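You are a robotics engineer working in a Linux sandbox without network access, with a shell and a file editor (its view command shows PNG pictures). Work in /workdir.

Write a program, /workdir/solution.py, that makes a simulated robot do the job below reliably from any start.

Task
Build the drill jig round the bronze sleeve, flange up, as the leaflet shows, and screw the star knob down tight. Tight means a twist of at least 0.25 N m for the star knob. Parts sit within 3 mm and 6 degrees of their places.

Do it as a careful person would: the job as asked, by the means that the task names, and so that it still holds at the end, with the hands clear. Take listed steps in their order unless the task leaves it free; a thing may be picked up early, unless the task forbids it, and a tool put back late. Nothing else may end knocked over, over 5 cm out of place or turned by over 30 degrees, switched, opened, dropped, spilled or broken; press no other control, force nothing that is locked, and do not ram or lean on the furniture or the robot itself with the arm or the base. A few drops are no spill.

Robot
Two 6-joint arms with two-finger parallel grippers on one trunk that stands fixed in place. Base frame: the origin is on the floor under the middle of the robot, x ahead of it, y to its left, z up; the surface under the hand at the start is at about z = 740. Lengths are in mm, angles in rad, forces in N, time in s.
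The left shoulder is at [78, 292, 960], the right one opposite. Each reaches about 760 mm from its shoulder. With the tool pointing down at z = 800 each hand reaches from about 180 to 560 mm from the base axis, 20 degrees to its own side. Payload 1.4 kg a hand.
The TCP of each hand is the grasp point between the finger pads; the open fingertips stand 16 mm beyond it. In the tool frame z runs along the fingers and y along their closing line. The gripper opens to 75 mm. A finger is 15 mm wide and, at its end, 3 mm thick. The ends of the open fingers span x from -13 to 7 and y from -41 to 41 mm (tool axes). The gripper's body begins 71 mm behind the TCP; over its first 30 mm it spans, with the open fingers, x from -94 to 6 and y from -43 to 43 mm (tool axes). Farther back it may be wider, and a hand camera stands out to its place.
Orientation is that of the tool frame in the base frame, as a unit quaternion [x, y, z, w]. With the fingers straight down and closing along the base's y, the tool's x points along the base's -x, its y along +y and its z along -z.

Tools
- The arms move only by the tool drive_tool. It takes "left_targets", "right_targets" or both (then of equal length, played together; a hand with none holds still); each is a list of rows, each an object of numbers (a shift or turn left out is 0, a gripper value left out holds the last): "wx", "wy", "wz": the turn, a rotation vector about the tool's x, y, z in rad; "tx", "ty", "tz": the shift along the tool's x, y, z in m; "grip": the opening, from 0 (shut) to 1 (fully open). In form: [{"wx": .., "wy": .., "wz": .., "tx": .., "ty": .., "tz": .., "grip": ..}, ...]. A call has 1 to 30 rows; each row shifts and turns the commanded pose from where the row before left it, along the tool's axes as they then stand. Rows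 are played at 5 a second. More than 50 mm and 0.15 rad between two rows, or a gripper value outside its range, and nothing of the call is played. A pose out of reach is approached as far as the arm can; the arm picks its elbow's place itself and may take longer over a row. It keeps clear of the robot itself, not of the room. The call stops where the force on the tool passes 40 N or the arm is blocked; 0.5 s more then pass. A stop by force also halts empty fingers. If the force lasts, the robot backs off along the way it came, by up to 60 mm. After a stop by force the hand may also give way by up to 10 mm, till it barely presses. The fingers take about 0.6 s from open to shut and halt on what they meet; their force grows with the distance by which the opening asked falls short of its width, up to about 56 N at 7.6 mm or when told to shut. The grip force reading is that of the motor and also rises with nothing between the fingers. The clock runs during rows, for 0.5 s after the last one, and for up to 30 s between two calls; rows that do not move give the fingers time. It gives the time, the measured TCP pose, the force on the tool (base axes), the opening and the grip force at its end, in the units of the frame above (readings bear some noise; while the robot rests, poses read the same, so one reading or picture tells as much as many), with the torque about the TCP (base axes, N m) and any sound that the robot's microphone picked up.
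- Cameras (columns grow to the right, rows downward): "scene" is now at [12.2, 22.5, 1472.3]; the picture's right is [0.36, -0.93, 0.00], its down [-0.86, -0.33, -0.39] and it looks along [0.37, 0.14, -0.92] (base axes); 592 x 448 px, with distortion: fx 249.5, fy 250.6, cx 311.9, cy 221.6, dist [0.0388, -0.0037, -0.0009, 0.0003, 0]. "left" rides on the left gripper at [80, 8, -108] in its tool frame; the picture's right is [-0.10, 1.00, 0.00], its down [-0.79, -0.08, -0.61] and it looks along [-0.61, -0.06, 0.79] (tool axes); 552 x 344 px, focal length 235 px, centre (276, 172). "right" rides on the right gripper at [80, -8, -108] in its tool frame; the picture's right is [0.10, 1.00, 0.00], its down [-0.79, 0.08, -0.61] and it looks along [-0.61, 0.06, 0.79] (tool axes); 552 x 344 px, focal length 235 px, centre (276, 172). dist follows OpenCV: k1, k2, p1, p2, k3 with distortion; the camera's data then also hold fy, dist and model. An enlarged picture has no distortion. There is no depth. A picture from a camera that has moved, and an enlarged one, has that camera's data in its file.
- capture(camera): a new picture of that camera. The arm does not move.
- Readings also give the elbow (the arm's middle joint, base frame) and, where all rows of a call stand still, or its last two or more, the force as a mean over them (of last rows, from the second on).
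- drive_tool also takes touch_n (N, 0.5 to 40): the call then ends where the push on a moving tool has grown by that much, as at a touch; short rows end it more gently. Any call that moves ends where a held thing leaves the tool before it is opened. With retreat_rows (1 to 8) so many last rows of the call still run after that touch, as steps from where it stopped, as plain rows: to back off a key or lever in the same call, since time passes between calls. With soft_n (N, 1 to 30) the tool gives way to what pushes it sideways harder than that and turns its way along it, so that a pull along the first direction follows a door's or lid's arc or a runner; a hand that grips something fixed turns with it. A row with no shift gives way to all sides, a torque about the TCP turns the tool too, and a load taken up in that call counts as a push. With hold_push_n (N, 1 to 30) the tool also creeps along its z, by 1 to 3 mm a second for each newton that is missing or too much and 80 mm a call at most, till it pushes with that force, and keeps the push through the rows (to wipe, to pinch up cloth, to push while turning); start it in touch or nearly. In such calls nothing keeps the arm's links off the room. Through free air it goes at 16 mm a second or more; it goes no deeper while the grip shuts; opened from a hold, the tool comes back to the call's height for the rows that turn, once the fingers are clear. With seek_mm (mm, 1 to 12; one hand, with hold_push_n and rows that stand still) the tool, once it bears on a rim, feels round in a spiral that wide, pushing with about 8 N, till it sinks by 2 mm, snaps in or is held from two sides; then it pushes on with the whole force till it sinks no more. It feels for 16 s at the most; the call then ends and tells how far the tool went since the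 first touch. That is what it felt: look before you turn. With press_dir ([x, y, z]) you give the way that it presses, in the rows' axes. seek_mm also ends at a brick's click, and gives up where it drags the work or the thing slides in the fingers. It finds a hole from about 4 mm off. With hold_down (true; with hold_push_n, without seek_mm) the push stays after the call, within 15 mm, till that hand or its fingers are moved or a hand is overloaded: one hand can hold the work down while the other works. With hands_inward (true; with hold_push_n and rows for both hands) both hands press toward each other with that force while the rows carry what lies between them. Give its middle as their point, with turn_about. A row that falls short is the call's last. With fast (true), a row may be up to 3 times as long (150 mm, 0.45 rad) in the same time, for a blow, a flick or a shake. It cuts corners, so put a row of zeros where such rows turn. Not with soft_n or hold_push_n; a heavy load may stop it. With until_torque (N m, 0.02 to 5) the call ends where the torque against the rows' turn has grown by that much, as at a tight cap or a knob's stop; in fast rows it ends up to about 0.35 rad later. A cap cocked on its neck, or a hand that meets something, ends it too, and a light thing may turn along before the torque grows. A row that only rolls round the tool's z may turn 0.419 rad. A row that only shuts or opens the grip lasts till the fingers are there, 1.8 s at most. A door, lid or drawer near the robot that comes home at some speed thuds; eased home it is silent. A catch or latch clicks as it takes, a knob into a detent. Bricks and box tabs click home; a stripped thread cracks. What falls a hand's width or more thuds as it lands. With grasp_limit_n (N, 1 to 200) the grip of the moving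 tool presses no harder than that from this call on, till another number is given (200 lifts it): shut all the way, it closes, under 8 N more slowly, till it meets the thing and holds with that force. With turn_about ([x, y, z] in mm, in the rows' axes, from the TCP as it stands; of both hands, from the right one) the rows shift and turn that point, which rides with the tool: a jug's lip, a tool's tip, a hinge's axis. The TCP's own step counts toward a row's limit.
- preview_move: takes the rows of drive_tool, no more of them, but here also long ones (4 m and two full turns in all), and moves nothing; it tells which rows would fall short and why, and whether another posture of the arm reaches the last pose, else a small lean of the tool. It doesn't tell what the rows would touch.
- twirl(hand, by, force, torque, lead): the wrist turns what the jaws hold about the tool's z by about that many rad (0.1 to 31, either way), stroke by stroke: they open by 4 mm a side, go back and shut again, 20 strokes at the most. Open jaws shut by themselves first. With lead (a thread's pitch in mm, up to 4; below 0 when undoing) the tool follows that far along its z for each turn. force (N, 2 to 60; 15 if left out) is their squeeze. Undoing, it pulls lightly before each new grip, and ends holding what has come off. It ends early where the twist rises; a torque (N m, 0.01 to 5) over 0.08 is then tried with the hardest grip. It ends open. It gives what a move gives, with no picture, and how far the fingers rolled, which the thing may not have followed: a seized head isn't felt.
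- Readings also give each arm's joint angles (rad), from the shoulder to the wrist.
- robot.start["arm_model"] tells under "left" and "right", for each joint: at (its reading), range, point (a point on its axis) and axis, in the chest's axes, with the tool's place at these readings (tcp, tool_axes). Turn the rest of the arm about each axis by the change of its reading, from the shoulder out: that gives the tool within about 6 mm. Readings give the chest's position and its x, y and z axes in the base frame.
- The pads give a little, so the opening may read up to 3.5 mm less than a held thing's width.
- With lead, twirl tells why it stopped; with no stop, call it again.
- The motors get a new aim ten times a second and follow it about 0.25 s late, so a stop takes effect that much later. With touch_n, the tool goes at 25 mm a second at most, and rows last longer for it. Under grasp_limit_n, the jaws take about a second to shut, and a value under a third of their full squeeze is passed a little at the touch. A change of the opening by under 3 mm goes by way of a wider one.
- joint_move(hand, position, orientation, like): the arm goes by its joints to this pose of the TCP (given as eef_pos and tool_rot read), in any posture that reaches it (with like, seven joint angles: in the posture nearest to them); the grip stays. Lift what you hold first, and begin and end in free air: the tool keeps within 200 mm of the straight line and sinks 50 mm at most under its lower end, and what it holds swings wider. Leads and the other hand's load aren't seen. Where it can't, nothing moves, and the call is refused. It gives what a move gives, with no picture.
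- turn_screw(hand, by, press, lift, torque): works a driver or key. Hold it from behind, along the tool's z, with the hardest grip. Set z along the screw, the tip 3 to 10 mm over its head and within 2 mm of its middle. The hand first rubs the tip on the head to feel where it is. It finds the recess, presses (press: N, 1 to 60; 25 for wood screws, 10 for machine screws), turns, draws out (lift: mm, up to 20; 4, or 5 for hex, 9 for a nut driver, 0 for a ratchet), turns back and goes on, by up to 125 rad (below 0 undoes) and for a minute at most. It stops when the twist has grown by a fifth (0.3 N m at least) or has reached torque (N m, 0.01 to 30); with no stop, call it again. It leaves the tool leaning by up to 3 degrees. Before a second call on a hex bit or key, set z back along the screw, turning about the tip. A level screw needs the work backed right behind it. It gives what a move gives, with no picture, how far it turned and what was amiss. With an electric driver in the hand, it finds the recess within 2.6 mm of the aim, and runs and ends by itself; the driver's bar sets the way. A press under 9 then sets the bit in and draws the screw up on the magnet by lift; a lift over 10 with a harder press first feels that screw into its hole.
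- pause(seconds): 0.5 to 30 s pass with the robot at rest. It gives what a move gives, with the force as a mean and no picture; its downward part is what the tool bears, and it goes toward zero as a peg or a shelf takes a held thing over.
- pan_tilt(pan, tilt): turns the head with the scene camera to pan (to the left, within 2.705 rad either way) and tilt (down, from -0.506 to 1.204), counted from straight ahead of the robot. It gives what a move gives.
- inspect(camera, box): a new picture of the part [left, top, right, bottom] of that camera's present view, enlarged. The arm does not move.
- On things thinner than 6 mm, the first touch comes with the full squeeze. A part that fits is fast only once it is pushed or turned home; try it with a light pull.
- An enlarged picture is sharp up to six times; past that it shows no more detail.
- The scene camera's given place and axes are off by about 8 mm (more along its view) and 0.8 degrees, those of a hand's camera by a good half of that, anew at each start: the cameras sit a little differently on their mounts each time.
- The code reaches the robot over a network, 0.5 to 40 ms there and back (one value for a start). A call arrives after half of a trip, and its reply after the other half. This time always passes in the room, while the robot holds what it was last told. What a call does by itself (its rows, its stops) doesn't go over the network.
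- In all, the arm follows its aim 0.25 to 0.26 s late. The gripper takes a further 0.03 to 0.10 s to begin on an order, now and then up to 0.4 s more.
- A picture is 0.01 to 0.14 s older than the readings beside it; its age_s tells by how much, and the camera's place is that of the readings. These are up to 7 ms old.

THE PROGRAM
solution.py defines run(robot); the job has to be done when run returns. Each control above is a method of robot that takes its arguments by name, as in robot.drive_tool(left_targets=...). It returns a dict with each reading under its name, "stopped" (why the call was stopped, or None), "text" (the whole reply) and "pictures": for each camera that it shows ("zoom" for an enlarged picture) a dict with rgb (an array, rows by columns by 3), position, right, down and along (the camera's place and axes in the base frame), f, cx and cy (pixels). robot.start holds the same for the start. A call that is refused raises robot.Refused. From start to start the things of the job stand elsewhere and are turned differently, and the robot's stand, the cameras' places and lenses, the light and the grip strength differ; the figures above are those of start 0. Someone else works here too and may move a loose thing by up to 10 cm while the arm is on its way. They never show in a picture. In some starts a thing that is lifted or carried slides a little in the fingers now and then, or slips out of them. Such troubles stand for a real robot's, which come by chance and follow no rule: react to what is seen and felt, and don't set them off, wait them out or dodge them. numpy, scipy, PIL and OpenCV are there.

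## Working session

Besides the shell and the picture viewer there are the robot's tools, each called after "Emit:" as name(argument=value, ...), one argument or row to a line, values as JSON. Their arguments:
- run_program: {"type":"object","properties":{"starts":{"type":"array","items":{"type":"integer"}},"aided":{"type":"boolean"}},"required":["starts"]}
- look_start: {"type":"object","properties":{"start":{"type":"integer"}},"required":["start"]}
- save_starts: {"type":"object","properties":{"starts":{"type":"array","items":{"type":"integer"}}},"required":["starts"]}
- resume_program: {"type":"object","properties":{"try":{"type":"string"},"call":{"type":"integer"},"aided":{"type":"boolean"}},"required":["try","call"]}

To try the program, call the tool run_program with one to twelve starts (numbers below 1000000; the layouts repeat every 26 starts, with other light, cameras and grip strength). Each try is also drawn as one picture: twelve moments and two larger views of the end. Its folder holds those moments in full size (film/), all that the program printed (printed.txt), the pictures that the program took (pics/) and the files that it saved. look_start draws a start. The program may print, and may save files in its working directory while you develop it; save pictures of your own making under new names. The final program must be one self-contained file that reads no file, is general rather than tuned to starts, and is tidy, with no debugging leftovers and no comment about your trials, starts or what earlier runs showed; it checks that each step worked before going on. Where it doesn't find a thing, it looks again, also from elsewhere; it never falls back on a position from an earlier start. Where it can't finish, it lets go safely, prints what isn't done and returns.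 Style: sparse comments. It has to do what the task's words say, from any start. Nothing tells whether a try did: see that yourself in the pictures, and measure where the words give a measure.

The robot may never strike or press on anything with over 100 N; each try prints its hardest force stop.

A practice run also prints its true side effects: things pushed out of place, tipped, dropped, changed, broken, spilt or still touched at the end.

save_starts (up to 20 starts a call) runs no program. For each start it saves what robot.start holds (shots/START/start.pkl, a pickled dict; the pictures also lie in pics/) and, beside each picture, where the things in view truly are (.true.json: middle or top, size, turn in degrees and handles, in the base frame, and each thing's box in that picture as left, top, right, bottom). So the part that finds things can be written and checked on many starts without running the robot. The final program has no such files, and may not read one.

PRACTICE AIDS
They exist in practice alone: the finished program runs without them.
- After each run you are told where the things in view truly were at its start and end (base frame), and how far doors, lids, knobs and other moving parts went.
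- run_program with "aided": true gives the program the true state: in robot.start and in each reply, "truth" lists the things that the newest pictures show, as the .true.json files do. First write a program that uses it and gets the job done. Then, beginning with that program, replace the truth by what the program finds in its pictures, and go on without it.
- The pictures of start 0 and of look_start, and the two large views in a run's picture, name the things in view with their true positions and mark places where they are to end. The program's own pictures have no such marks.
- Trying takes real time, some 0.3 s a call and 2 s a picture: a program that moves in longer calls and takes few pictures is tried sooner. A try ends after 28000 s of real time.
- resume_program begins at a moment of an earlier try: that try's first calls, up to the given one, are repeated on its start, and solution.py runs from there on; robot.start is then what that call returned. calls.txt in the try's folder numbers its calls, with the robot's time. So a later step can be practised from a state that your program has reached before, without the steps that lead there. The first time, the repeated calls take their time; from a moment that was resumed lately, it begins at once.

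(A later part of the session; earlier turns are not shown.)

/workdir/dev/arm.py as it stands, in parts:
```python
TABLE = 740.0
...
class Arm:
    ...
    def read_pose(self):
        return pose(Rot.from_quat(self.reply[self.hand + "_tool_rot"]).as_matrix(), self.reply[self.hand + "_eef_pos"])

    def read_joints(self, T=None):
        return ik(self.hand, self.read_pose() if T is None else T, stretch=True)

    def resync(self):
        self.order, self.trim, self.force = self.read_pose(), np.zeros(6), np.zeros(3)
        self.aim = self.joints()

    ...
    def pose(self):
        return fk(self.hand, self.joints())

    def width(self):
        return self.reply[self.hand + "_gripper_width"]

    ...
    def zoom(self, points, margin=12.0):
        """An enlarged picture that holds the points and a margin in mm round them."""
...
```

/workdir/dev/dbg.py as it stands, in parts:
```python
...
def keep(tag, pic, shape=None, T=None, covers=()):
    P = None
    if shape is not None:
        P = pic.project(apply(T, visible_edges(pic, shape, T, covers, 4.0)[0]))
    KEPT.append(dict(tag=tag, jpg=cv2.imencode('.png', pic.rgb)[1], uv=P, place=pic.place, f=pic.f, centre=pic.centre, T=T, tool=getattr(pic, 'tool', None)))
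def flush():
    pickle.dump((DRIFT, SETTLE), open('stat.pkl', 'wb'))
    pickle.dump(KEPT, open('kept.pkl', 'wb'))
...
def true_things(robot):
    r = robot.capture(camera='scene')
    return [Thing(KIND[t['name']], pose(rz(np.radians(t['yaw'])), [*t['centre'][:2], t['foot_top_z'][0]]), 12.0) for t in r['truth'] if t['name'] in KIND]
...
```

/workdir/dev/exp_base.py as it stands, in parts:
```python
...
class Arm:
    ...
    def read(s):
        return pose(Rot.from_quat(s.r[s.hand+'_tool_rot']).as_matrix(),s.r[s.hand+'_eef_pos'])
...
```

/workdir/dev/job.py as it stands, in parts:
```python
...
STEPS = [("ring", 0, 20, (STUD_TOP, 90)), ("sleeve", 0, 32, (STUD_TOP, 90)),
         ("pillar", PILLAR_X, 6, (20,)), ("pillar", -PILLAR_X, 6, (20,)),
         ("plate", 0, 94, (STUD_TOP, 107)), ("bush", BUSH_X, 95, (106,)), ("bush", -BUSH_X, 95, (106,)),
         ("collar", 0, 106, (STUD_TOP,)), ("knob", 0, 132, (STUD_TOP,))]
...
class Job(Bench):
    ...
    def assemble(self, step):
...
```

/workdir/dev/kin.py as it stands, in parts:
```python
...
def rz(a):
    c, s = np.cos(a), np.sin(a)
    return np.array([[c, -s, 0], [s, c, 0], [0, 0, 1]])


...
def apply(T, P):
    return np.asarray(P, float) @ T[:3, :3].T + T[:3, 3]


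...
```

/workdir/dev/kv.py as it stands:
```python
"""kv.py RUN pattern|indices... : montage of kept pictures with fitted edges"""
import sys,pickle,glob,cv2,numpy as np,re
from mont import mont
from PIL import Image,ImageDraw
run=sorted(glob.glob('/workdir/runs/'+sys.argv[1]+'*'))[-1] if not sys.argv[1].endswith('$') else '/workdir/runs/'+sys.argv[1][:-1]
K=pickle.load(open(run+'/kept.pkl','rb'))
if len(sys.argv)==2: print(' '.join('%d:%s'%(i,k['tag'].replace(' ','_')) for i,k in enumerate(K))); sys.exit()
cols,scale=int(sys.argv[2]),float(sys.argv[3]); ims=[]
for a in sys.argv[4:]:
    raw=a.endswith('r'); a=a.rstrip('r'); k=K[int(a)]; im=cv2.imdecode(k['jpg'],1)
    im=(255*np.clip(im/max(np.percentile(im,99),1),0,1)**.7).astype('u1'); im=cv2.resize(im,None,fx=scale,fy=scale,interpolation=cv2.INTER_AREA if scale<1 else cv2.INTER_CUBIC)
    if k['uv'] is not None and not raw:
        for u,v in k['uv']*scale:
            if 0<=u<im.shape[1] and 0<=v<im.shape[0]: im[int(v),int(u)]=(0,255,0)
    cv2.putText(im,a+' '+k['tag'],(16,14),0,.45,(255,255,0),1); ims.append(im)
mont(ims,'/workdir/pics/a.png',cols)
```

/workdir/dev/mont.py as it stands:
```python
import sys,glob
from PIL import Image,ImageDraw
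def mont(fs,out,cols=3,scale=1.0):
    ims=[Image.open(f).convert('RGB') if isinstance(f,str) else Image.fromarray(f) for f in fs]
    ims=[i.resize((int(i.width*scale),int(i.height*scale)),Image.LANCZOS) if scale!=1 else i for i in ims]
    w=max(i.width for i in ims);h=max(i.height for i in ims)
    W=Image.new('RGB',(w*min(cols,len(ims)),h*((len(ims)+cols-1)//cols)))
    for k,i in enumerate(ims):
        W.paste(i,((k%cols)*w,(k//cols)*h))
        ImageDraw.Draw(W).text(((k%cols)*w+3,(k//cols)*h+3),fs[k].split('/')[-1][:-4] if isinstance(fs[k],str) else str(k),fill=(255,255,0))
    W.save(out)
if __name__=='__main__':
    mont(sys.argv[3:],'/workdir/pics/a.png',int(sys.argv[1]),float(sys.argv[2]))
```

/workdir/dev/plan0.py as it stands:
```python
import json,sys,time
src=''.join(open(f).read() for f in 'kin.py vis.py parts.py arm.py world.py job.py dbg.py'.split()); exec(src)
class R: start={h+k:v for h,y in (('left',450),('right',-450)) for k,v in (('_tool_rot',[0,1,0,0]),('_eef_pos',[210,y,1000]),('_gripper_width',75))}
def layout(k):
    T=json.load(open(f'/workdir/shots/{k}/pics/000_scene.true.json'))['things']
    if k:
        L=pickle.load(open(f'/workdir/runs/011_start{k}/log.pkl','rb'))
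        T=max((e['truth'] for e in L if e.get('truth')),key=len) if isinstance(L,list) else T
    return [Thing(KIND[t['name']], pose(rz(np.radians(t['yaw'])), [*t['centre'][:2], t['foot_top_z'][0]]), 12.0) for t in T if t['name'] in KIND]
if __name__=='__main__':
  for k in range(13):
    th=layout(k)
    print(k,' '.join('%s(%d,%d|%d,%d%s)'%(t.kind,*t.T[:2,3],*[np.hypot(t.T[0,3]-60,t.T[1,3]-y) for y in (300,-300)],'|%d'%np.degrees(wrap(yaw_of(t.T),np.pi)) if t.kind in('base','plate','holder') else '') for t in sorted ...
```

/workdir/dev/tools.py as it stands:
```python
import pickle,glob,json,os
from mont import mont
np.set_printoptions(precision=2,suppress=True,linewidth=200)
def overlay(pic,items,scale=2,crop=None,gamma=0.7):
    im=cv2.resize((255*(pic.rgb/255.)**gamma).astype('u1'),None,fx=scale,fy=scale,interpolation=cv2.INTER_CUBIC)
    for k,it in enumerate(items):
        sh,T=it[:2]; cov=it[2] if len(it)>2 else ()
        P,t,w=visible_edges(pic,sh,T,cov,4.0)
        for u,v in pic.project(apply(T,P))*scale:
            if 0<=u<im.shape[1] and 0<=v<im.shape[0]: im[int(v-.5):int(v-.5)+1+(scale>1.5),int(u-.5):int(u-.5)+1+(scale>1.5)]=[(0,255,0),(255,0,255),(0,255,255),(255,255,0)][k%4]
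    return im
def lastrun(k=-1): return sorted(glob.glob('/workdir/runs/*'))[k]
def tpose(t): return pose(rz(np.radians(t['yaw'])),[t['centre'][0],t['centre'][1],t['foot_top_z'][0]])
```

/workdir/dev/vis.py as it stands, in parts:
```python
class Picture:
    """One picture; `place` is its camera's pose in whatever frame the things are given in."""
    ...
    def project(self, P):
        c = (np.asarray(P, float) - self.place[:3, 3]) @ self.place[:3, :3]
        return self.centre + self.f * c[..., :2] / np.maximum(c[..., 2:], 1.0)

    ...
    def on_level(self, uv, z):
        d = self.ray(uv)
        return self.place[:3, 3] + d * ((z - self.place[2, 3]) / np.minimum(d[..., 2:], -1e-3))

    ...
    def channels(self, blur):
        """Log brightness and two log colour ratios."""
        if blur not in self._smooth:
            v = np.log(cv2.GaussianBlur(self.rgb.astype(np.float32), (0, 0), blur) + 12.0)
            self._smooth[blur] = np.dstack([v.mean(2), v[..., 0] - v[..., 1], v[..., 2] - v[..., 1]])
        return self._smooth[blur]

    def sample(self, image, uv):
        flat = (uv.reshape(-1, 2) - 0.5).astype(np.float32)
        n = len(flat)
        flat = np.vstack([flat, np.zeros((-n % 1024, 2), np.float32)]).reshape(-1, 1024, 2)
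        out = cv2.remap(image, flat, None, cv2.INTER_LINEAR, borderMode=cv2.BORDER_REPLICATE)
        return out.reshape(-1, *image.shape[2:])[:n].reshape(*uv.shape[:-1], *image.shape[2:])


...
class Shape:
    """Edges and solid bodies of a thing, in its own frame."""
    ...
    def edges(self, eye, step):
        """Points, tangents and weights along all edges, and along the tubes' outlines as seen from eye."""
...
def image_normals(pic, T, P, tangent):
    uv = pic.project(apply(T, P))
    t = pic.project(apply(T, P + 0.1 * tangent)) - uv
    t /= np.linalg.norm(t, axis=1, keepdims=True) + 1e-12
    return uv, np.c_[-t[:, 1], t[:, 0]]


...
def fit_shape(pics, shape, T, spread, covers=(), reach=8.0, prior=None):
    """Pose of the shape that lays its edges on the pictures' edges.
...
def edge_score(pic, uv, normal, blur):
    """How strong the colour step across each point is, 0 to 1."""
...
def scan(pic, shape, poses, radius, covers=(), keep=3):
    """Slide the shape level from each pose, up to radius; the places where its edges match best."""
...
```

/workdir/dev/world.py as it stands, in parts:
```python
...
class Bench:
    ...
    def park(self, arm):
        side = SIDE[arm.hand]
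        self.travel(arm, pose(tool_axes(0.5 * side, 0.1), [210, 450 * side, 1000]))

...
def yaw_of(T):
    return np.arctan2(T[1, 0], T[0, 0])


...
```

```bash
cd /workdir/dev; cat > e10.py <<'E'
def survey(self):
    new=true_things(self.robot); old=self.jig
    self.things=[t for t in new if t.kind=='base' or np.hypot(*(t.T[:2,3]-[u for u in new if u.kind=='base'][0].T[:2,3]))>62]
    self.jig=[t for t in self.things if t.kind=='base'][0]
    if old: self.jig.shape=old.shape
Job.survey=survey
def screw(self,arm,thing,grasp):
    for by in (1.0,3.0,6.3,12.6,31.0):
        q0=arm.read_joints(); p0=arm.read_pose()[:3,3]
        r=arm.reply=self.robot.twirl(hand=arm.hand,by=by,force=25,torque=0.5,lead=1.5); print(by, r['text'].split('clock')[0][:600], r['clock'], arm.width(), r[arm.hand+'_contact_force'], r[arm.hand+'_torque'])
        arm.resync(); arm.opening=arm.width()
        print('   q',q0,arm.read_joints(),arm.read_pose()[:3,3]-p0)
        pic=arm.zoom(apply(self.jig.T,[[0,0,150]]),45); keep('twirl',pic)
        print('   truth',[(t['centre'],t['yaw'],t['tilt']) for t in self.robot.capture(camera=arm.hand)['truth'] if t['name'] in('star knob','jig base')])
Job.screw=screw
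def run(robot):
    j=Job(robot); j.fitted=[]
    for a in j.arms.values(): j.park(a)
    robot.pan_tilt(pan=0.1,tilt=1.0); j.survey()
    try:
        for step in STEPS[-1:]:
            for k in range(3):
                try: j.assemble(step); break
                except Setback as e:
                    print('SETBACK',e)
                    if j.busy is None or j.busy.width()<70 or k==2: raise
                    j.park(j.busy); j.survey()
    except Setback: pass
    finally: flush()
E
./build.sh kin.py vis.py parts.py arm.py world.py job.py dbg.py e10.py
```

```text
(no output)
```

Emit:
run_program(
  starts=[2],
  aided=true,
)

```text
start 2: the program ran to its end; ended at 401 s after 69 calls; force stops 0; side effects: none; picture: runs/024_start2/film.png
truly, at the start (base frame, mm): jig base middle [352.0, -245.0, 814.0], turned -114.0 degrees; rest ring middle [529.0, 453.0, 746.0], turned 98.0 degrees; bronze sleeve middle [294.0, 238.0, 771.0], turned 139.0 degrees; guide pillar middle [491.0, -157.0, 796.0], turned -89.0 degrees; drill bush middle [550.0, -211.0, 752.0], turned 11.0 degrees; guide pillar middle [492.0, -213.0, 796.0], turned -89.0 degrees; drill bush middle [546.0, -34.0, 752.0], turned 100.0 degrees; bush plate middle [503.0, 179.0, 746.0], turned 111.0 degrees; clamping collar middle [502.0, 65.0, 753.0], turned 95.0 degrees; star knob middle [283.0, 3.0, 753.0], turned 25.0 degrees; pillar holder middle [492.0, -241.0, 750.0], turned -89.0 degrees
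truly, at the end (base frame, mm): jig base middle [352.0, -245.0, 814.0], turned -114.0 degrees; rest ring middle [529.0, 453.0, 746.0], turned 98.0 degrees; bronze sleeve middle [294.0, 238.0, 771.0], turned 139.0 degrees; guide pillar middle [491.0, -157.0, 796.0], turned -89.0 degrees; drill bush middle [550.0, -211.0, 752.0], turned 11.0 degrees; guide pillar middle [492.0, -213.0, 796.0], turned -89.0 degrees; drill bush middle [546.0, -34.0, 752.0], turned 100.0 degrees; bush plate middle [503.0, 179.0, 746.0], turned 111.0 degrees; clamping collar middle [502.0, 65.0, 753.0], turned 95.0 degrees; star knob middle [352.0, -245.0, 893.0], turned -164.0 degrees; pillar holder middle [492.0, -241.0, 750.0], turned -89.0 degrees
69] [-0.02 -0.01]
cal right 0.84 worst 1.0 [-0.09 -0.85  1.73  2.01 -0.56 -3.11] [ 335.84 -247.11  739.41] [-0.15 -0.18]
cal right 0.84 worst 1.6 [-0.09 -0.83  1.77  1.95 -0.52 -3.02] [ 336.57 -246.88  740.93] [ 0.18 -0.39]
cal right 0.82 worst 1.6 [-0.09 -0.84  1.81  1.89 -0.5  -3.09] [ 336.44 -247.1   740.59] [ 0.09 -0.  ]
knob right cost 0.2 [ 0. 15.] t 67.5
  locate knob 0.91 116 [269.42   0.81 744.61] [-13.58  -2.19   4.61]
  locate knob 0.78 284 [270.17  -0.37 745.54] [ 0.75 -1.18  0.93]
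  locate knob 0.81 285 [269.07  -0.29 745.92] [-1.1   0.08  0.38]
  at grasp [ 1.59 -0.7  -1.41]
  locate knob 0.81 285 [268.67  -0.49 746.1 ] [-0.4  -0.2   0.18]
  at grasp [ 0.07  0.18 -1.53]
  width 40.3 52.0
  trim [  2.07 -12.56   3.94  -2.91  -0.81   1.34] [-1.3, -1.0, -1.3]
  load 0.82 236 [ 0.54  0.11 -0.65] [-0.07 -1.29 -0.27]
  load 0.81 237 [ 0.23  0.06 -0.28] [ 0.   -0.23  0.09]
  jig 0.78 487 [-14.9   -3.35   0.47] [-0.11 -0.21] sd [0.07 0.06 0.25]
  part at [ 17.07   0.09 170.14] [-0.1  -0.59 -0.12]
  jig 0.80 521 [-0.26 -0.6   0.55] [-0.   -0.15] sd [0.09 0.08 0.22]
  part at [  0.92   0.24 152.51] [ 0.11 -0.42  0.47]
  load 0.81 237 [ 0.15 -0.06  0.02] [-0.11 -0.55 -0.08]
  jig 0.80 484 [-0.39 -0.03 -0.26] [ 0.01 -0.22] sd [0.09 0.09 0.23]
  part at [  0.42   0.24 139.83] [-0.05 -0.67  0.02]
1.0  138.4 61.4 [1.0, -0.8, 2.1] [0.06, 0.06, 0.08]
   q [ 0.2   0.28  1.79  1.04  0.   -0.02] [ 0.08  0.23  1.86  1.03 -0.    0.85] [ 0.9 -0.8 -0.3]
   truth [([352.0, -245.0, 814.0], -114.0, 0), ([352.0, -245.0, 894.0], -101.0, 0)]
3.0  205.4 74.9 [0.3, 0.6, 1.3] [0.0, 0.08, 0.06]
   q [ 0.08  0.23  1.86  1.03 -0.    0.85] [ 0.03  0.07  2.11  0.95 -0.01  2.05] [  1.2  -5.8 -14.1]
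   truth [([352.0, -245.0, 814.0], -114.0, 0), ([352.0, -245.0, 893.0], -152.0, 0)]
6.3  269.9 74.6 [0.2, 1.2, 1.9] [0.01, 0.06, 0.04]
   q [ 0.03  0.07  2.11  0.95 -0.01  2.05] [ 0.02  0.09  2.14  0.91 -0.02  2.05] [ -2.1  -2.7 -10.9]
   truth [([352.0, -245.0, 814.0], -114.0, 0), ([352.0, -245.0, 893.0], -153.0, 0)]
12.6  334.4 75.1 [1.1, 0.2, 1.0] [-0.01, 0.09, 0.04]
   q [ 0.02  0.09  2.14  0.91 -0.02  2.05] [ 0.01  0.12  2.18  0.86 -0.02  2.05] [ -2.5  -2.3 -17.5]
   truth [([352.0, -245.0, 814.0], -114.0, 0), ([352.0, -245.0, 893.0], -161.0, 0)]
31.0  400.6 75.1 [-0.9, -0.5, 1.3] [0.08, 0.04, 0.03]
   q [ 0.01  0.12  2.18  0.86 -0.02  2.05] [-0.    0.15  2.21  0.81 -0.04  2.05] [ -1.1  -1.  -13.4]
   truth [([352.0, -245.0, 814.0], -114.0, 0), ([352.0, -245.0, 893.0], -164.0, 0)]
```

```bash
cd /workdir/dev; python3 kv.py 024; python3 kv.py 024 3 0.9 13 15 16 17 18 20; ls ../runs/024_start2/pics | tail; tail -22 ../runs/024_start2/calls.txt
```

```text
0:cal 1:cal 2:cal 3:cal 4:cal 5:cal 6:locate_knob 7:locate_knob 8:locate_knob 9:locate_knob 10:load_knob 11:load_knob 12:jig 13:jig 14:load_knob 15:jig 16:twirl 17:twirl 18:twirl 19:twirl 20:twirl
082_right.json
082_right.png
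085_zoom.json
085_zoom.png
086_right.json
086_right.png
089_zoom.json
089_zoom.png
090_right.json
090_right.png
48 124.7 s drive_tool
49 124.7 s inspect
50 127.4 s drive_tool
51 129.1 s drive_tool
52 132.1 s drive_tool
53 132.1 s inspect
54 132.3 s inspect
55 138.4 s twirl
56 138.4 s inspect
57 138.4 s capture
58 205.4 s twirl
59 205.4 s inspect
60 205.5 s capture
61 269.9 s twirl
62 269.9 s inspect
63 270.0 s capture
64 334.4 s twirl
65 334.4 s inspect
66 334.4 s capture
67 400.6 s twirl
68 400.6 s inspect
69 400.7 s capture
```

View /workdir/pics/a.png

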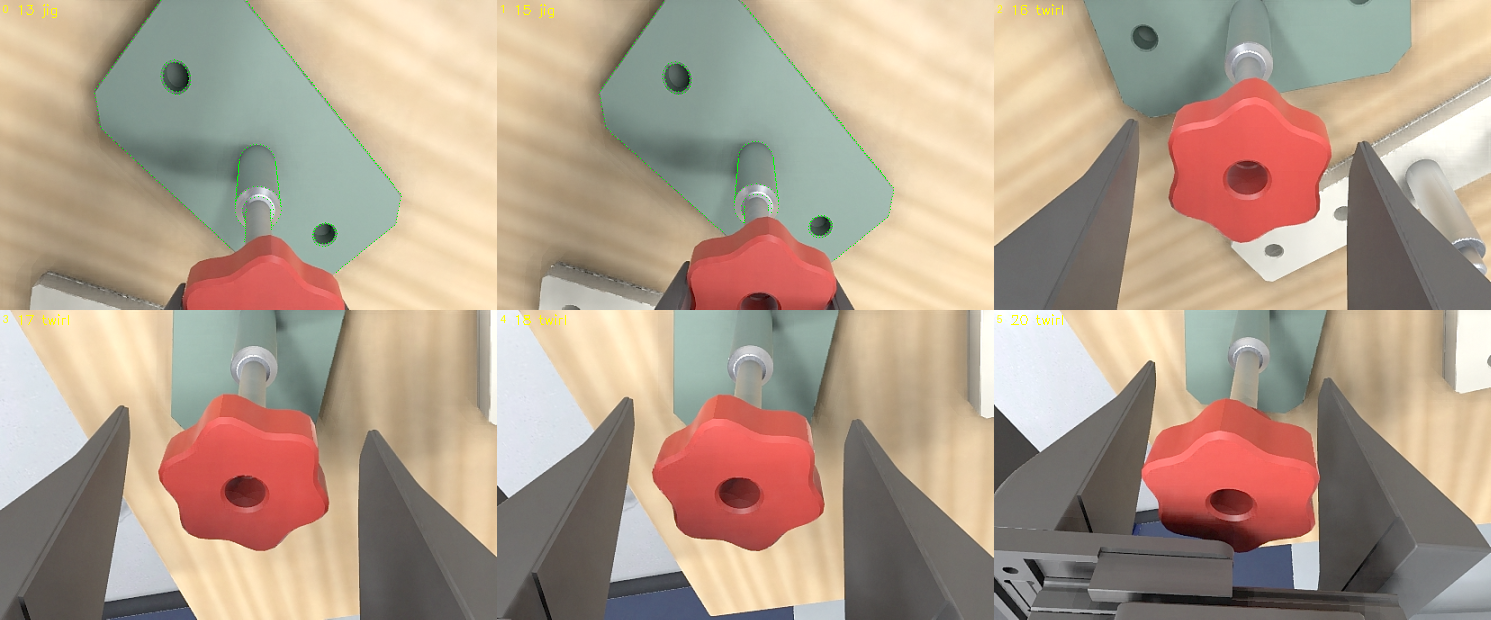

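```bash
cd /workdir/dev; cat > t.py <<'E'
import pickle,numpy as np
from mont import mont
ims=[]
for k in range(1,13):
    L=pickle.load(open(f'/workdir/runs/011_start{k}/log.pkl','rb'))
    e=[e for e in L if e['tag']=='wide'][0]; ims.append(e['pic']['rgb'])
print(e['pic'].keys(), [ (x['pic']['rgb'].shape, round(x['pic']['f'])) for x in L if x['tag'] in('tile','wide')])
mont(ims,'/workdir/pics/a.png',3,0.85)
E
python3 t.py
```

```text
dict_keys(['position', 'right', 'down', 'along', 'f', 'cx', 'cy', 'age_s', 'rgb']) [((450, 592, 3), 288), ((450, 592, 3), 976), ((450, 592, 3), 1011), ((450, 592, 3), 1051), ((450, 592, 3), 1040), ((450, 592, 3), 1338), ((450, 592, 3), 1416), ((450, 592, 3), 1372), ((450, 592, 3), 1270)]
```

View /workdir/pics/a.png

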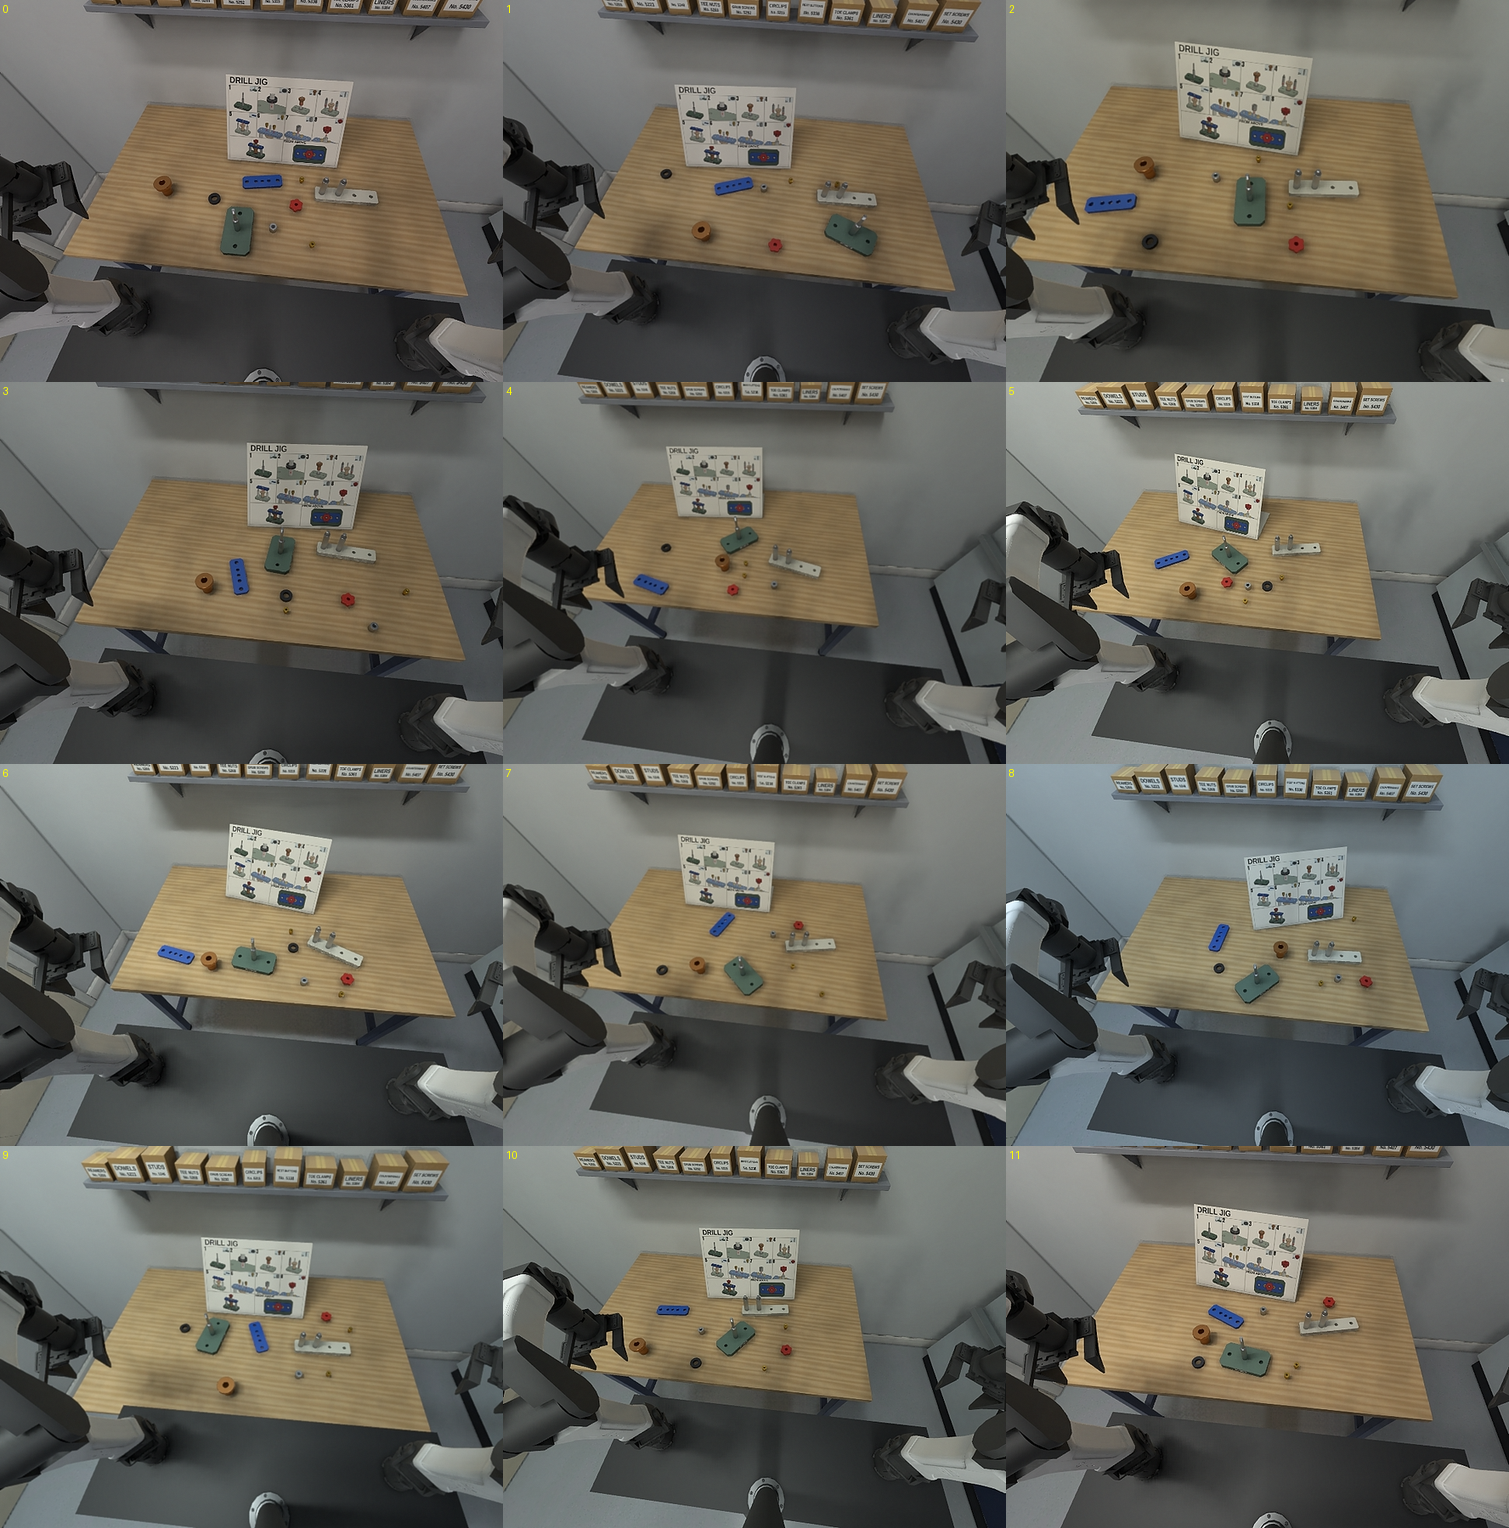

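```bash
cd /workdir/dev; cat > t.py <<'E'
import pickle,numpy as np
from mont import mont
ims=[]
for k,idx in ((2,(1,4,5,6)),(11,(2,3,5,6)),(9,(0,4,5,6))):
    L=pickle.load(open(f'/workdir/runs/011_start{k}/log.pkl','rb'))
    e=[e for e in L if e['tag']=='tile']; ims+=[e[i]['pic']['rgb'] for i in idx]
mont(ims,'/workdir/pics/a.png',4,0.8)
E
python3 t.py
```

```text
(no output)
```

View /workdir/pics/a.png

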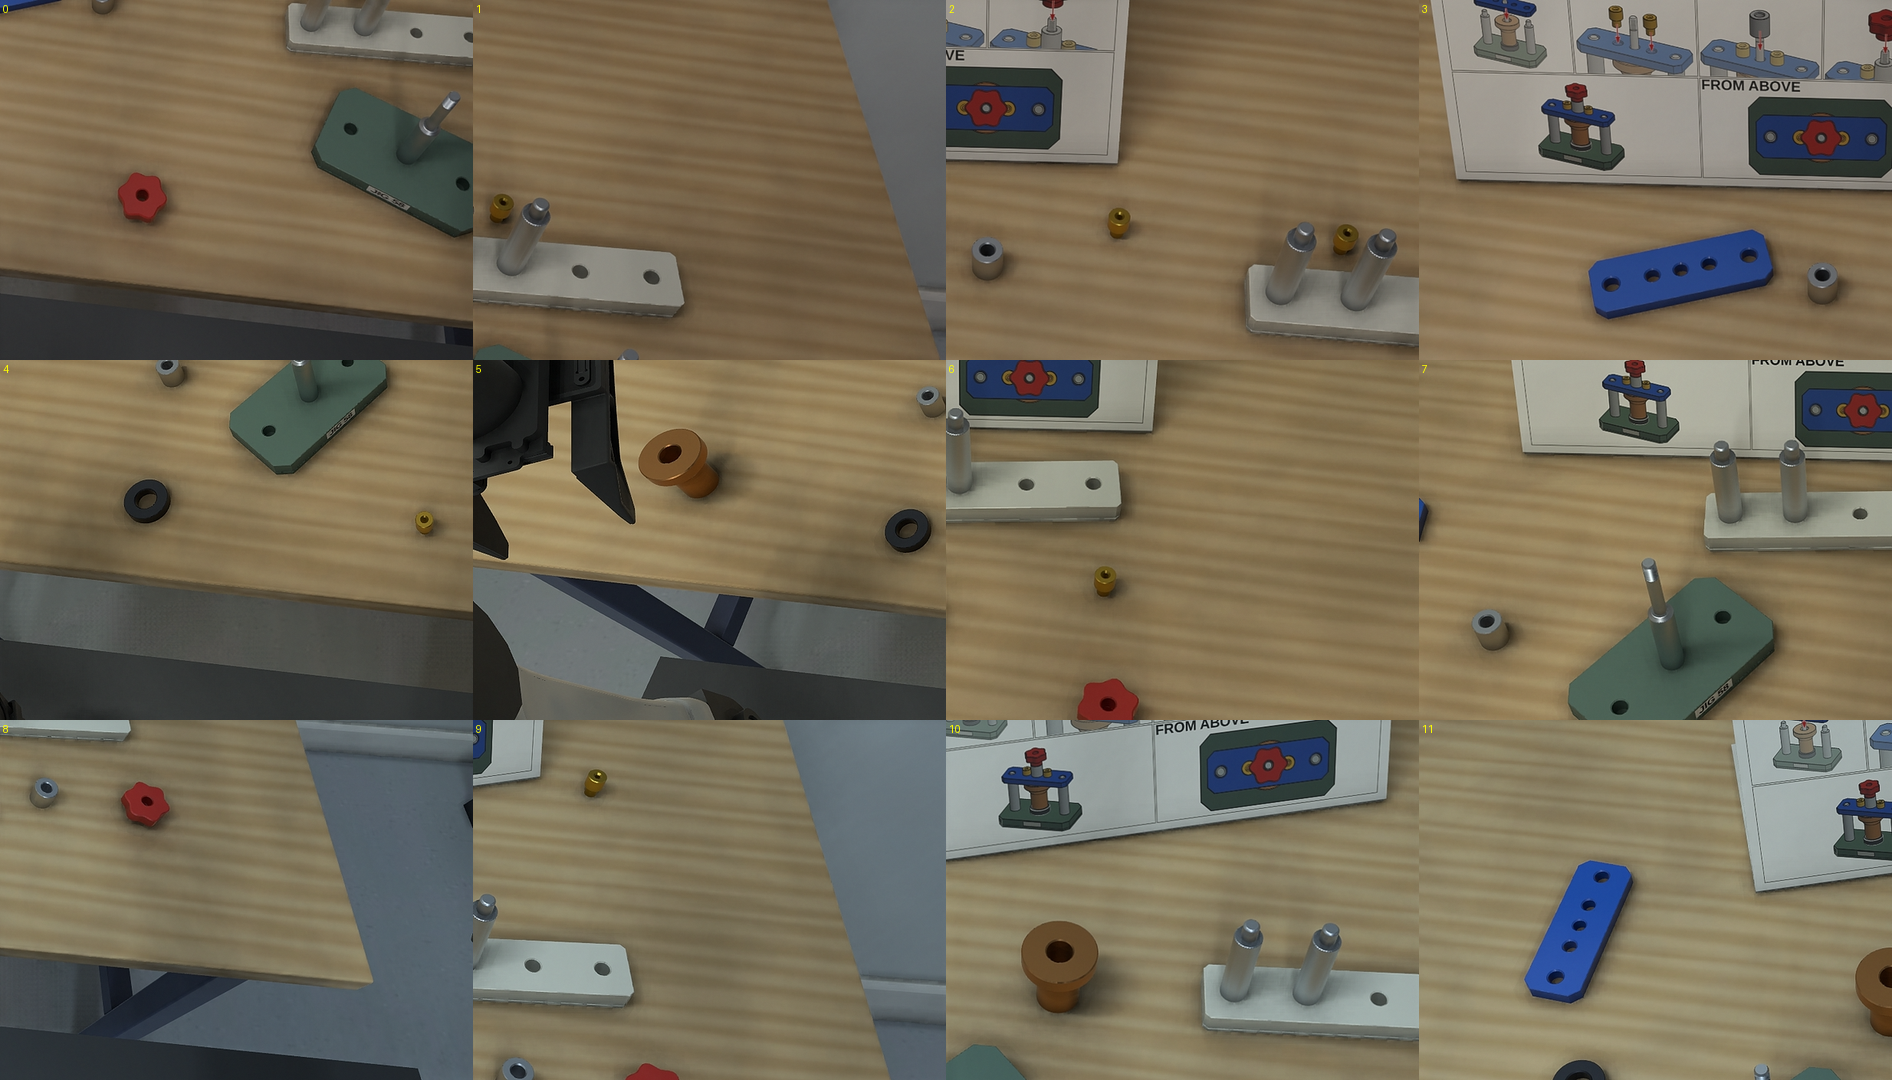

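```bash
cd /workdir/dev; cat > sv0.py <<'E'
exec(open('plan0.py').read().split("if __name__")[0]); exec(open('tools.py').read())
def from_above(pics, low, high, scale):
    eye = pics[0].place[:3, 3]
    size = ((np.array(high) - low)[::-1] / scale).astype(int)
    top = Picture({"rgb": np.zeros((size[1], size[0], 3), np.uint8), "f": (eye[2] - TABLE) / scale, "cx": (high[1] - eye[1]) / scale, "cy": (high[0] - eye[0]) / scale,
                   "right": [0, -1, 0], "down": [-1, 0, 0], "along": [0, 0, -1], "position": eye})
    ground = top.on_level(np.dstack(np.meshgrid(np.arange(size[0]), np.arange(size[1]))) + 0.5, TABLE)
    for pic in pics:
        uv = pic.project(ground)
        inside = pic.inside(uv, 2)
        top.rgb[inside] = cv2.remap(pic.rgb, (uv - 0.5).astype(np.float32), None, cv2.INTER_LINEAR)[inside]
    return top
def load(k):
    L=pickle.load(open(f'/workdir/runs/011_start{k}/log.pkl','rb'))
    return [Picture(e['pic']) for e in L if e['tag'] in('wide','tile')]
if __name__=='__main__':
  ims=[];S={}
  for k in range(1,13):
    pics=load(k); top=from_above(pics,(130,-680),(900,760),0.8); ims.append(top.rgb)
    c=top.channels(1.0); uv=top.project(np.array([[x,y,740] for x in range(330,600,10) for y in range(-300,400,10)])); wood=np.median(top.sample(c,uv),0)
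    print(k,wood,top.sample(c,uv).std(0), np.percentile(top.sample(c,uv),[10,90],axis=0).ravel()-np.tile(wood,2), pics[0].place[:3,3])
    for t in layout(k):
        T=t.T
        if t.kind in('base','plate','holder'): st=[T]
        hs=scan(top,t.shape,[T],30); f=max((fit_shape([top],t.shape,U,[20,20,1e-2,1e-4,1e-4,.1],reach=6) for _,U in hs),key=lambda f:f.support)
        m=np.zeros(top.rgb.shape[:2],'u1'); r={'base':(30,19),'ring':(15.5,12),'sleeve':(20,62),'plate':(16,12),'bush':(6,24),'collar':(9,26),'knob':(13,25),'holder':(16,19),'pillar':(2,101)}[t.kind]
        a=np.arange(0,6.28,.2); P=np.c_[r[0]*np.cos(a),r[0]*np.sin(a),0*a+r[1]]
        S.setdefault(t.kind,[]).append(np.r_[np.median(top.sample(c,top.project(apply(f.T,P))),0)-wood,f.support,f.T[:2,3]-T[:2,3]])
  for k,v in S.items(): v=np.array(v); print(k,'mean',v.mean(0),'min',v.min(0),'max',v.max(0))
  mont(ims[:6],'/workdir/pics/a.png',2,0.5)
E
time python3 sv0.py
```

```text
1 [ 4.77  0.18 -0.28] [0.22 0.16 0.19] [-0.33 -0.15 -0.03  0.11  0.02  0.2 ] [  28.8    7.4 1483.8]
2 [ 4.76  0.15 -0.27] [0.19 0.13 0.19] [-0.32 -0.18 -0.04  0.11  0.02  0.19] [  29.     7.5 1484.1]
3 [ 4.78  0.15 -0.33] [0.17 0.11 0.08] [-0.26 -0.15 -0.03  0.11  0.02  0.19] [  29.     7.5 1484. ]
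4 [ 4.75  0.15 -0.29] [0.23 0.16 0.17] [-0.33 -0.12 -0.03  0.11  0.02  0.17] [  28.9    7.3 1483.8]
5 [ 4.76  0.15 -0.31] [0.18 0.1  0.09] [-0.19 -0.02 -0.03  0.09  0.02  0.04] [  28.9    7.5 1483.8]
6 [ 4.91  0.14 -0.31] [0.21 0.12 0.08] [-0.27 -0.02 -0.03  0.09  0.02  0.05] [  28.9    7.6 1483.9]
7 [ 5.01  0.12 -0.29] [0.25 0.15 0.14] [-0.31 -0.18 -0.04  0.13  0.03  0.18] [  28.9    7.3 1483.8]
8 [ 4.84  0.14 -0.32] [0.19 0.11 0.11] [-0.26 -0.14 -0.03  0.11  0.02  0.18] [  29.     7.6 1484.1]
9 [ 4.89  0.06 -0.23] [0.23 0.14 0.17] [-0.34 -0.17 -0.04  0.12  0.03  0.19] [  29.     7.4 1483.9]
10 [ 4.92  0.1  -0.28] [0.22 0.15 0.18] [-0.29 -0.33 -0.03  0.12  0.03  0.2 ] [  29.     7.4 1484. ]
11 [ 4.8   0.13 -0.3 ] [0.19 0.13 0.07] [-0.24 -0.05 -0.03  0.1   0.02  0.11] [  28.8    7.5 1483.8]
12 [ 4.88  0.16 -0.29] [0.23 0.15 0.18] [-0.32 -0.32 -0.03  0.13  0.02  0.19] [  28.9    7.4 1483.8]
base mean [-0.3  -0.34  0.18  0.62 -4.15 -4.1 ] min [ -0.39  -0.36   0.18   0.5  -17.76 -10.87] max [-0.24 -0.33  0.19  0.75 12.01  6.51]
ring mean [-0.88 -0.19  0.35  0.73 -3.52 -4.12] min [ -1.01  -0.2    0.34   0.56 -21.4  -15.03] max [-0.7  -0.19  0.36  0.85 17.27  6.75]
sleeve mean [-0.32  0.19 -0.22  0.68 -3.1  -4.19] min [ -0.5    0.18  -0.22   0.47 -22.54 -12.62] max [-0.15  0.2  -0.2   0.8  14.76  9.67]
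pillar mean [-0.16 -0.18  0.3   0.65 -4.01 -3.47] min [ -0.27  -0.19   0.28   0.53 -22.44 -11.26] max [-0.07 -0.17  0.31  0.74 13.82  5.91]
bush mean [-0.44  0.04 -0.6   0.72 -3.81 -2.77] min [ -0.74   0.03  -0.63   0.6  -29.98  -9.9 ] max [-0.17  0.06 -0.57  0.8  14.01  6.61]
plate mean [-0.33 -0.61  0.87  0.67 -4.82 -5.42] min [ -0.43  -0.75   0.83   0.47 -29.   -18.24] max [-0.23 -0.53  0.93  0.8  18.26  7.55]
collar mean [-0.02 -0.18  0.3   0.75 -2.94 -3.76] min [ -0.25  -0.19   0.28   0.68 -18.33 -10.02] max [ 0.13 -0.17  0.31  0.78 13.83  6.22]
knob mean [-0.55  0.89  0.19  0.81 -3.5  -3.12] min [ -0.64   0.78   0.17   0.66 -17.53 -10.62] max [-0.42  0.96  0.21  0.91 12.4   5.67]
holder mean [ 0.18 -0.14  0.2   0.71 -3.99 -4.  ] min [  0.05  -0.16   0.2    0.57 -20.2  -14.5 ] max [ 0.23 -0.14  0.21  0.87 13.95  5.71]
real	0m49.103s
user	0m44.066s
sys	0m5.709s
```

View /workdir/pics/a.png

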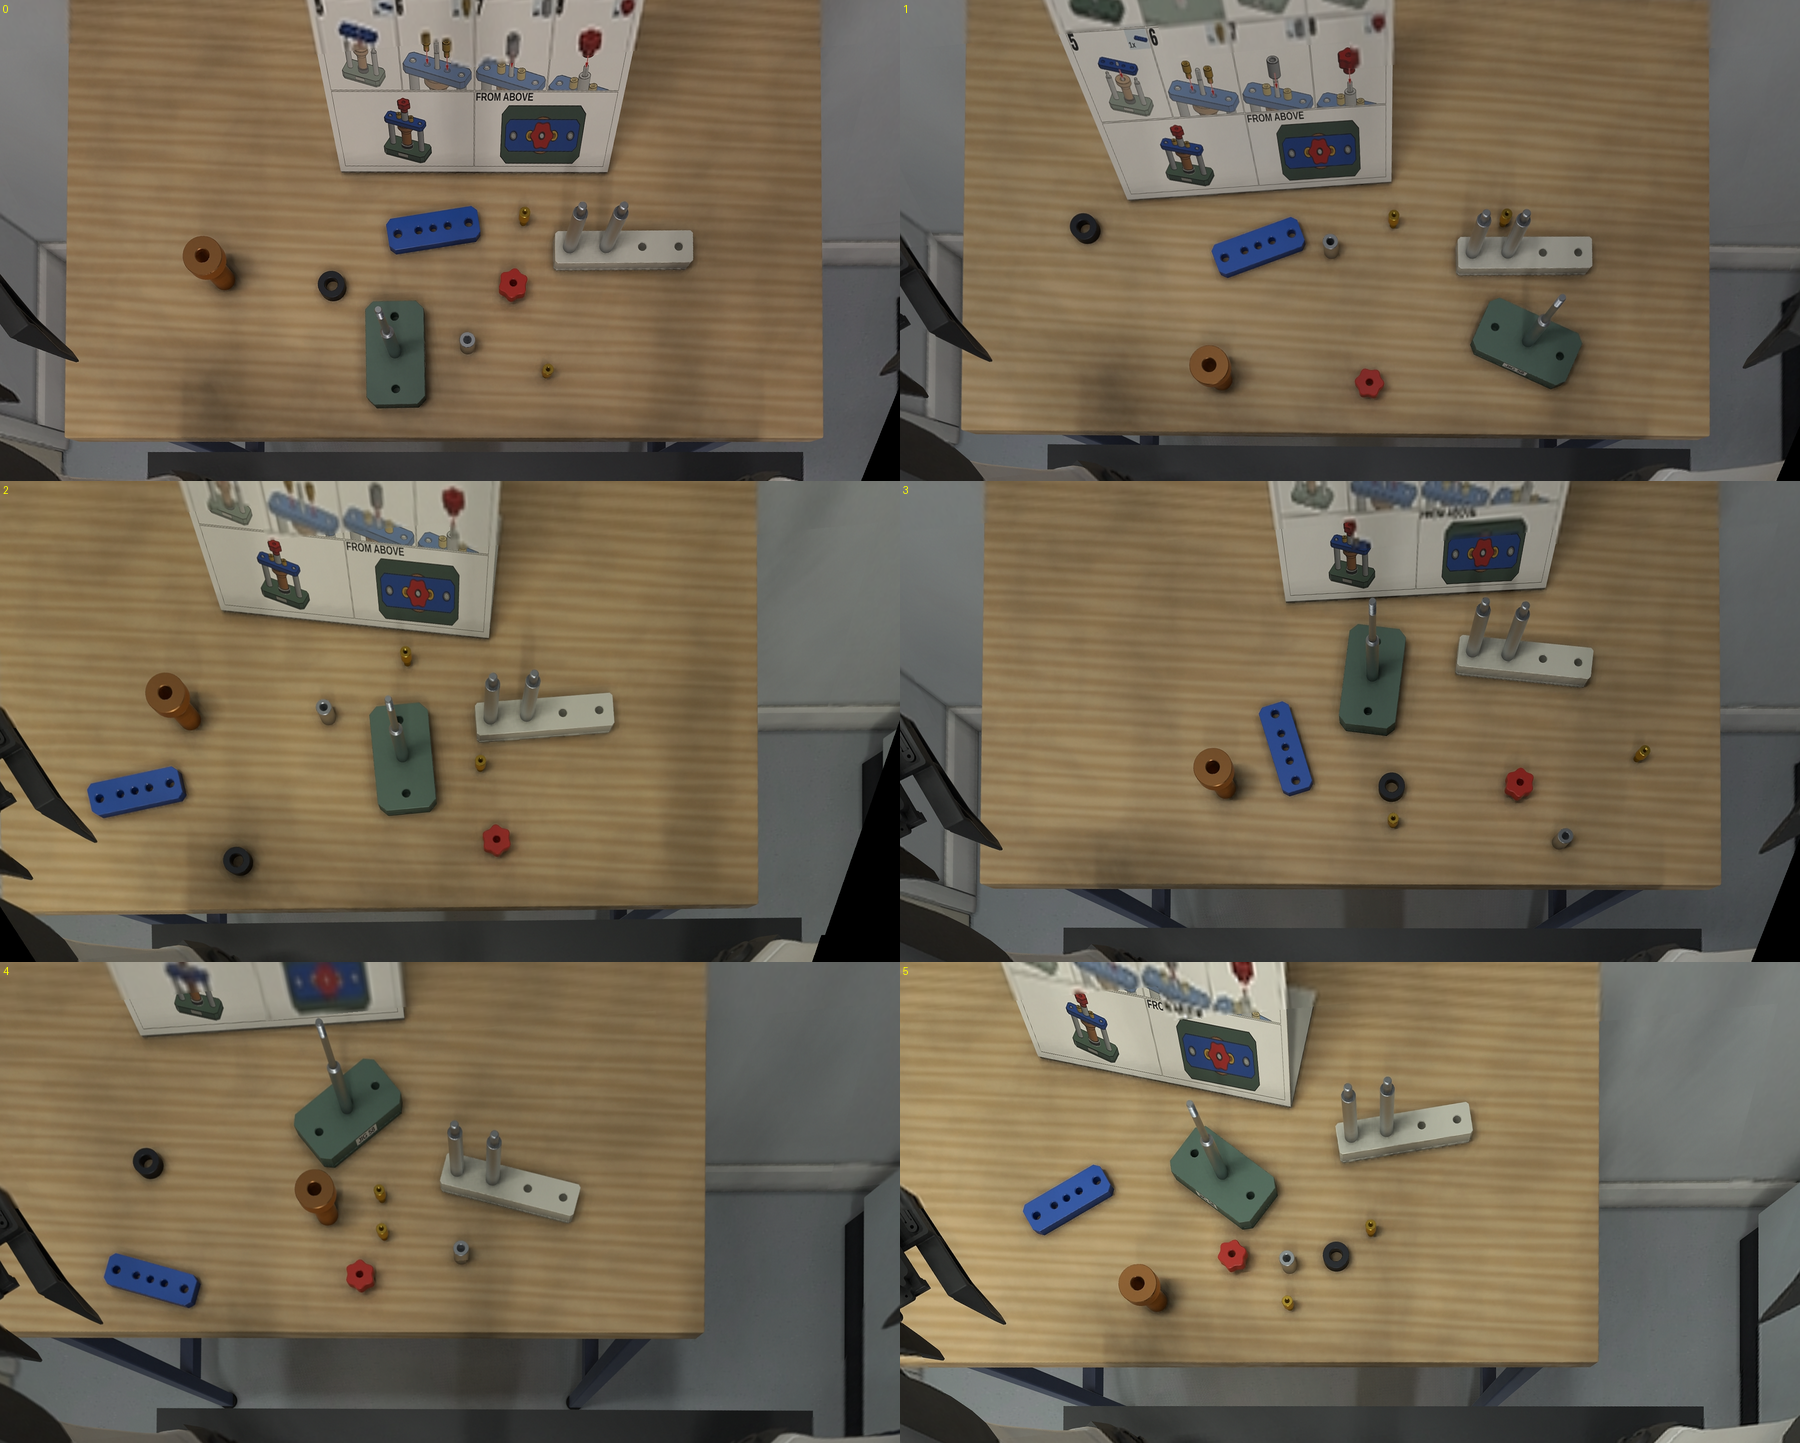

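```bash
cd /workdir/dev; cat > t.py <<'E'
exec(open('sv0.py').read().split("if __name__")[0])
from scipy.optimize import minimize
def leaf(W,H,a):
    s=Shape(200); c=[np.array(p,float) for p in ((0,-W/2,0),(0,W/2,0),(H*np.sin(a),W/2,H*np.cos(a)),(H*np.sin(a),-W/2,H*np.cos(a)))]
    s.lines=[(p,q,1.0) for p,q in zip(c,c[1:]+c[:1])]; return s
for k in (1,2,3,4,6,7,9,12):
    pics=load(k); wide=pics[0]
    best=max(((f.support,a,H,f.T) for a in (0.25,0.35,0.45) for H in (280,300) for _,U in scan(wide,leaf(420,H,a),[pose(rz(y),[700,100,740]) for y in np.arange(-.3,.31,.06)],230,keep=2) for f in [fit_shape([wide],leaf(420,H,a),U,[30,30,.01,1e-4,1e-4,.1],reach=8)]),key=lambda x:x[0])
    def cost(x):
        s=leaf(x[0]*10,x[1]*10,x[2]/30); T=pose(rz(x[5]/30),[x[3]*10,x[4]*10,740]); P,t,w=s.edges(np.zeros(3),5.); uv,n=image_normals(wide,T,P,t); return -edge_score(wide,uv,n,1.5).mean()
    r=minimize(cost,[42,best[2]/10,best[1]*30,*best[3][:2,3]/10,yaw_of(best[3])*30],method='Powell')
    print(k,best[:3],r.fun,r.x*[10,10,57.3/30,10,10,57.3/30])
E
time python3 t.py
```

```text
Traceback (most recent call last):
  File "/workdir/dev/t.py", line 1, in <module>
    exec(open('sv0.py').read().split("if __name__")[0])
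    ~~~~^^^^^^^^^^^^^^^^^^^^^^^^^^^^^^^^^^^^^^^^^^^^^^^
  File "<string>", line 1
    exec(open('plan0.py').read().split("
                                       ^
SyntaxError: unterminated string literal (detected at line 1)

real	0m0.069s
user	0m0.060s
sys	0m0.005s
```

```bash
cd /workdir/dev; python3 - <<'E'
s=open('plan0.py').read(); open('off.py','w').write(s.split("if __name__")[0].replace("'kin.py vis.py parts.py arm.py world.py job.py dbg.py'","open('files.txt').read()")+'''exec(open('tools.py').read())
def load(k):
    L=pickle.load(open(f'/workdir/runs/011_start{k}/log.pkl','rb'))
    return [Picture(e['pic']) for e in L if e['tag'] in('wide','tile')]
''')
E
echo kin.py vis.py parts.py arm.py world.py job.py dbg.py > files.txt; sed -i "1s/.*/exec(open('off.py').read())/" t.py; time python3 t.py
```

```text
1 (0.7464648865984043, 0.45, 280) -0.77996090188079 [420.88 280.62  25.87 624.95   2.2   -0.18]
2 (0.7248563221223918, 0.45, 300) -0.8946298032920504 [419.72 304.11  27.87 594.55 183.64   3.16]
3 (0.6964482985041657, 0.45, 280) -0.7656457653967836 [425.   282.62  24.91 669.51 188.06  -6.34]
4 (0.7386537229348452, 0.45, 300) -0.9163402118138783 [415.56 297.69  29.04 718.99 -64.05   2.86]
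6 (0.778068675204267, 0.45, 300) -0.8910103694820367 [411.13 299.39  29.36 707.99 336.41 -10.89]
7 (0.8588833862618355, 0.45, 300) -0.9201544265272825 [418.4  301.92  28.98 763.94  63.23 -10.69]
9 (0.7266882062893902, 0.35, 300) -0.8726082575601186 [409.19 295.83  28.92 669.16 -55.14  15.79]
12 (0.7858888629684067, 0.45, 300) -0.9282747756379236 [415.85 299.2   30.49 689.89 180.76  -7.53]
real	0m43.367s
user	0m41.527s
sys	0m3.183s
```

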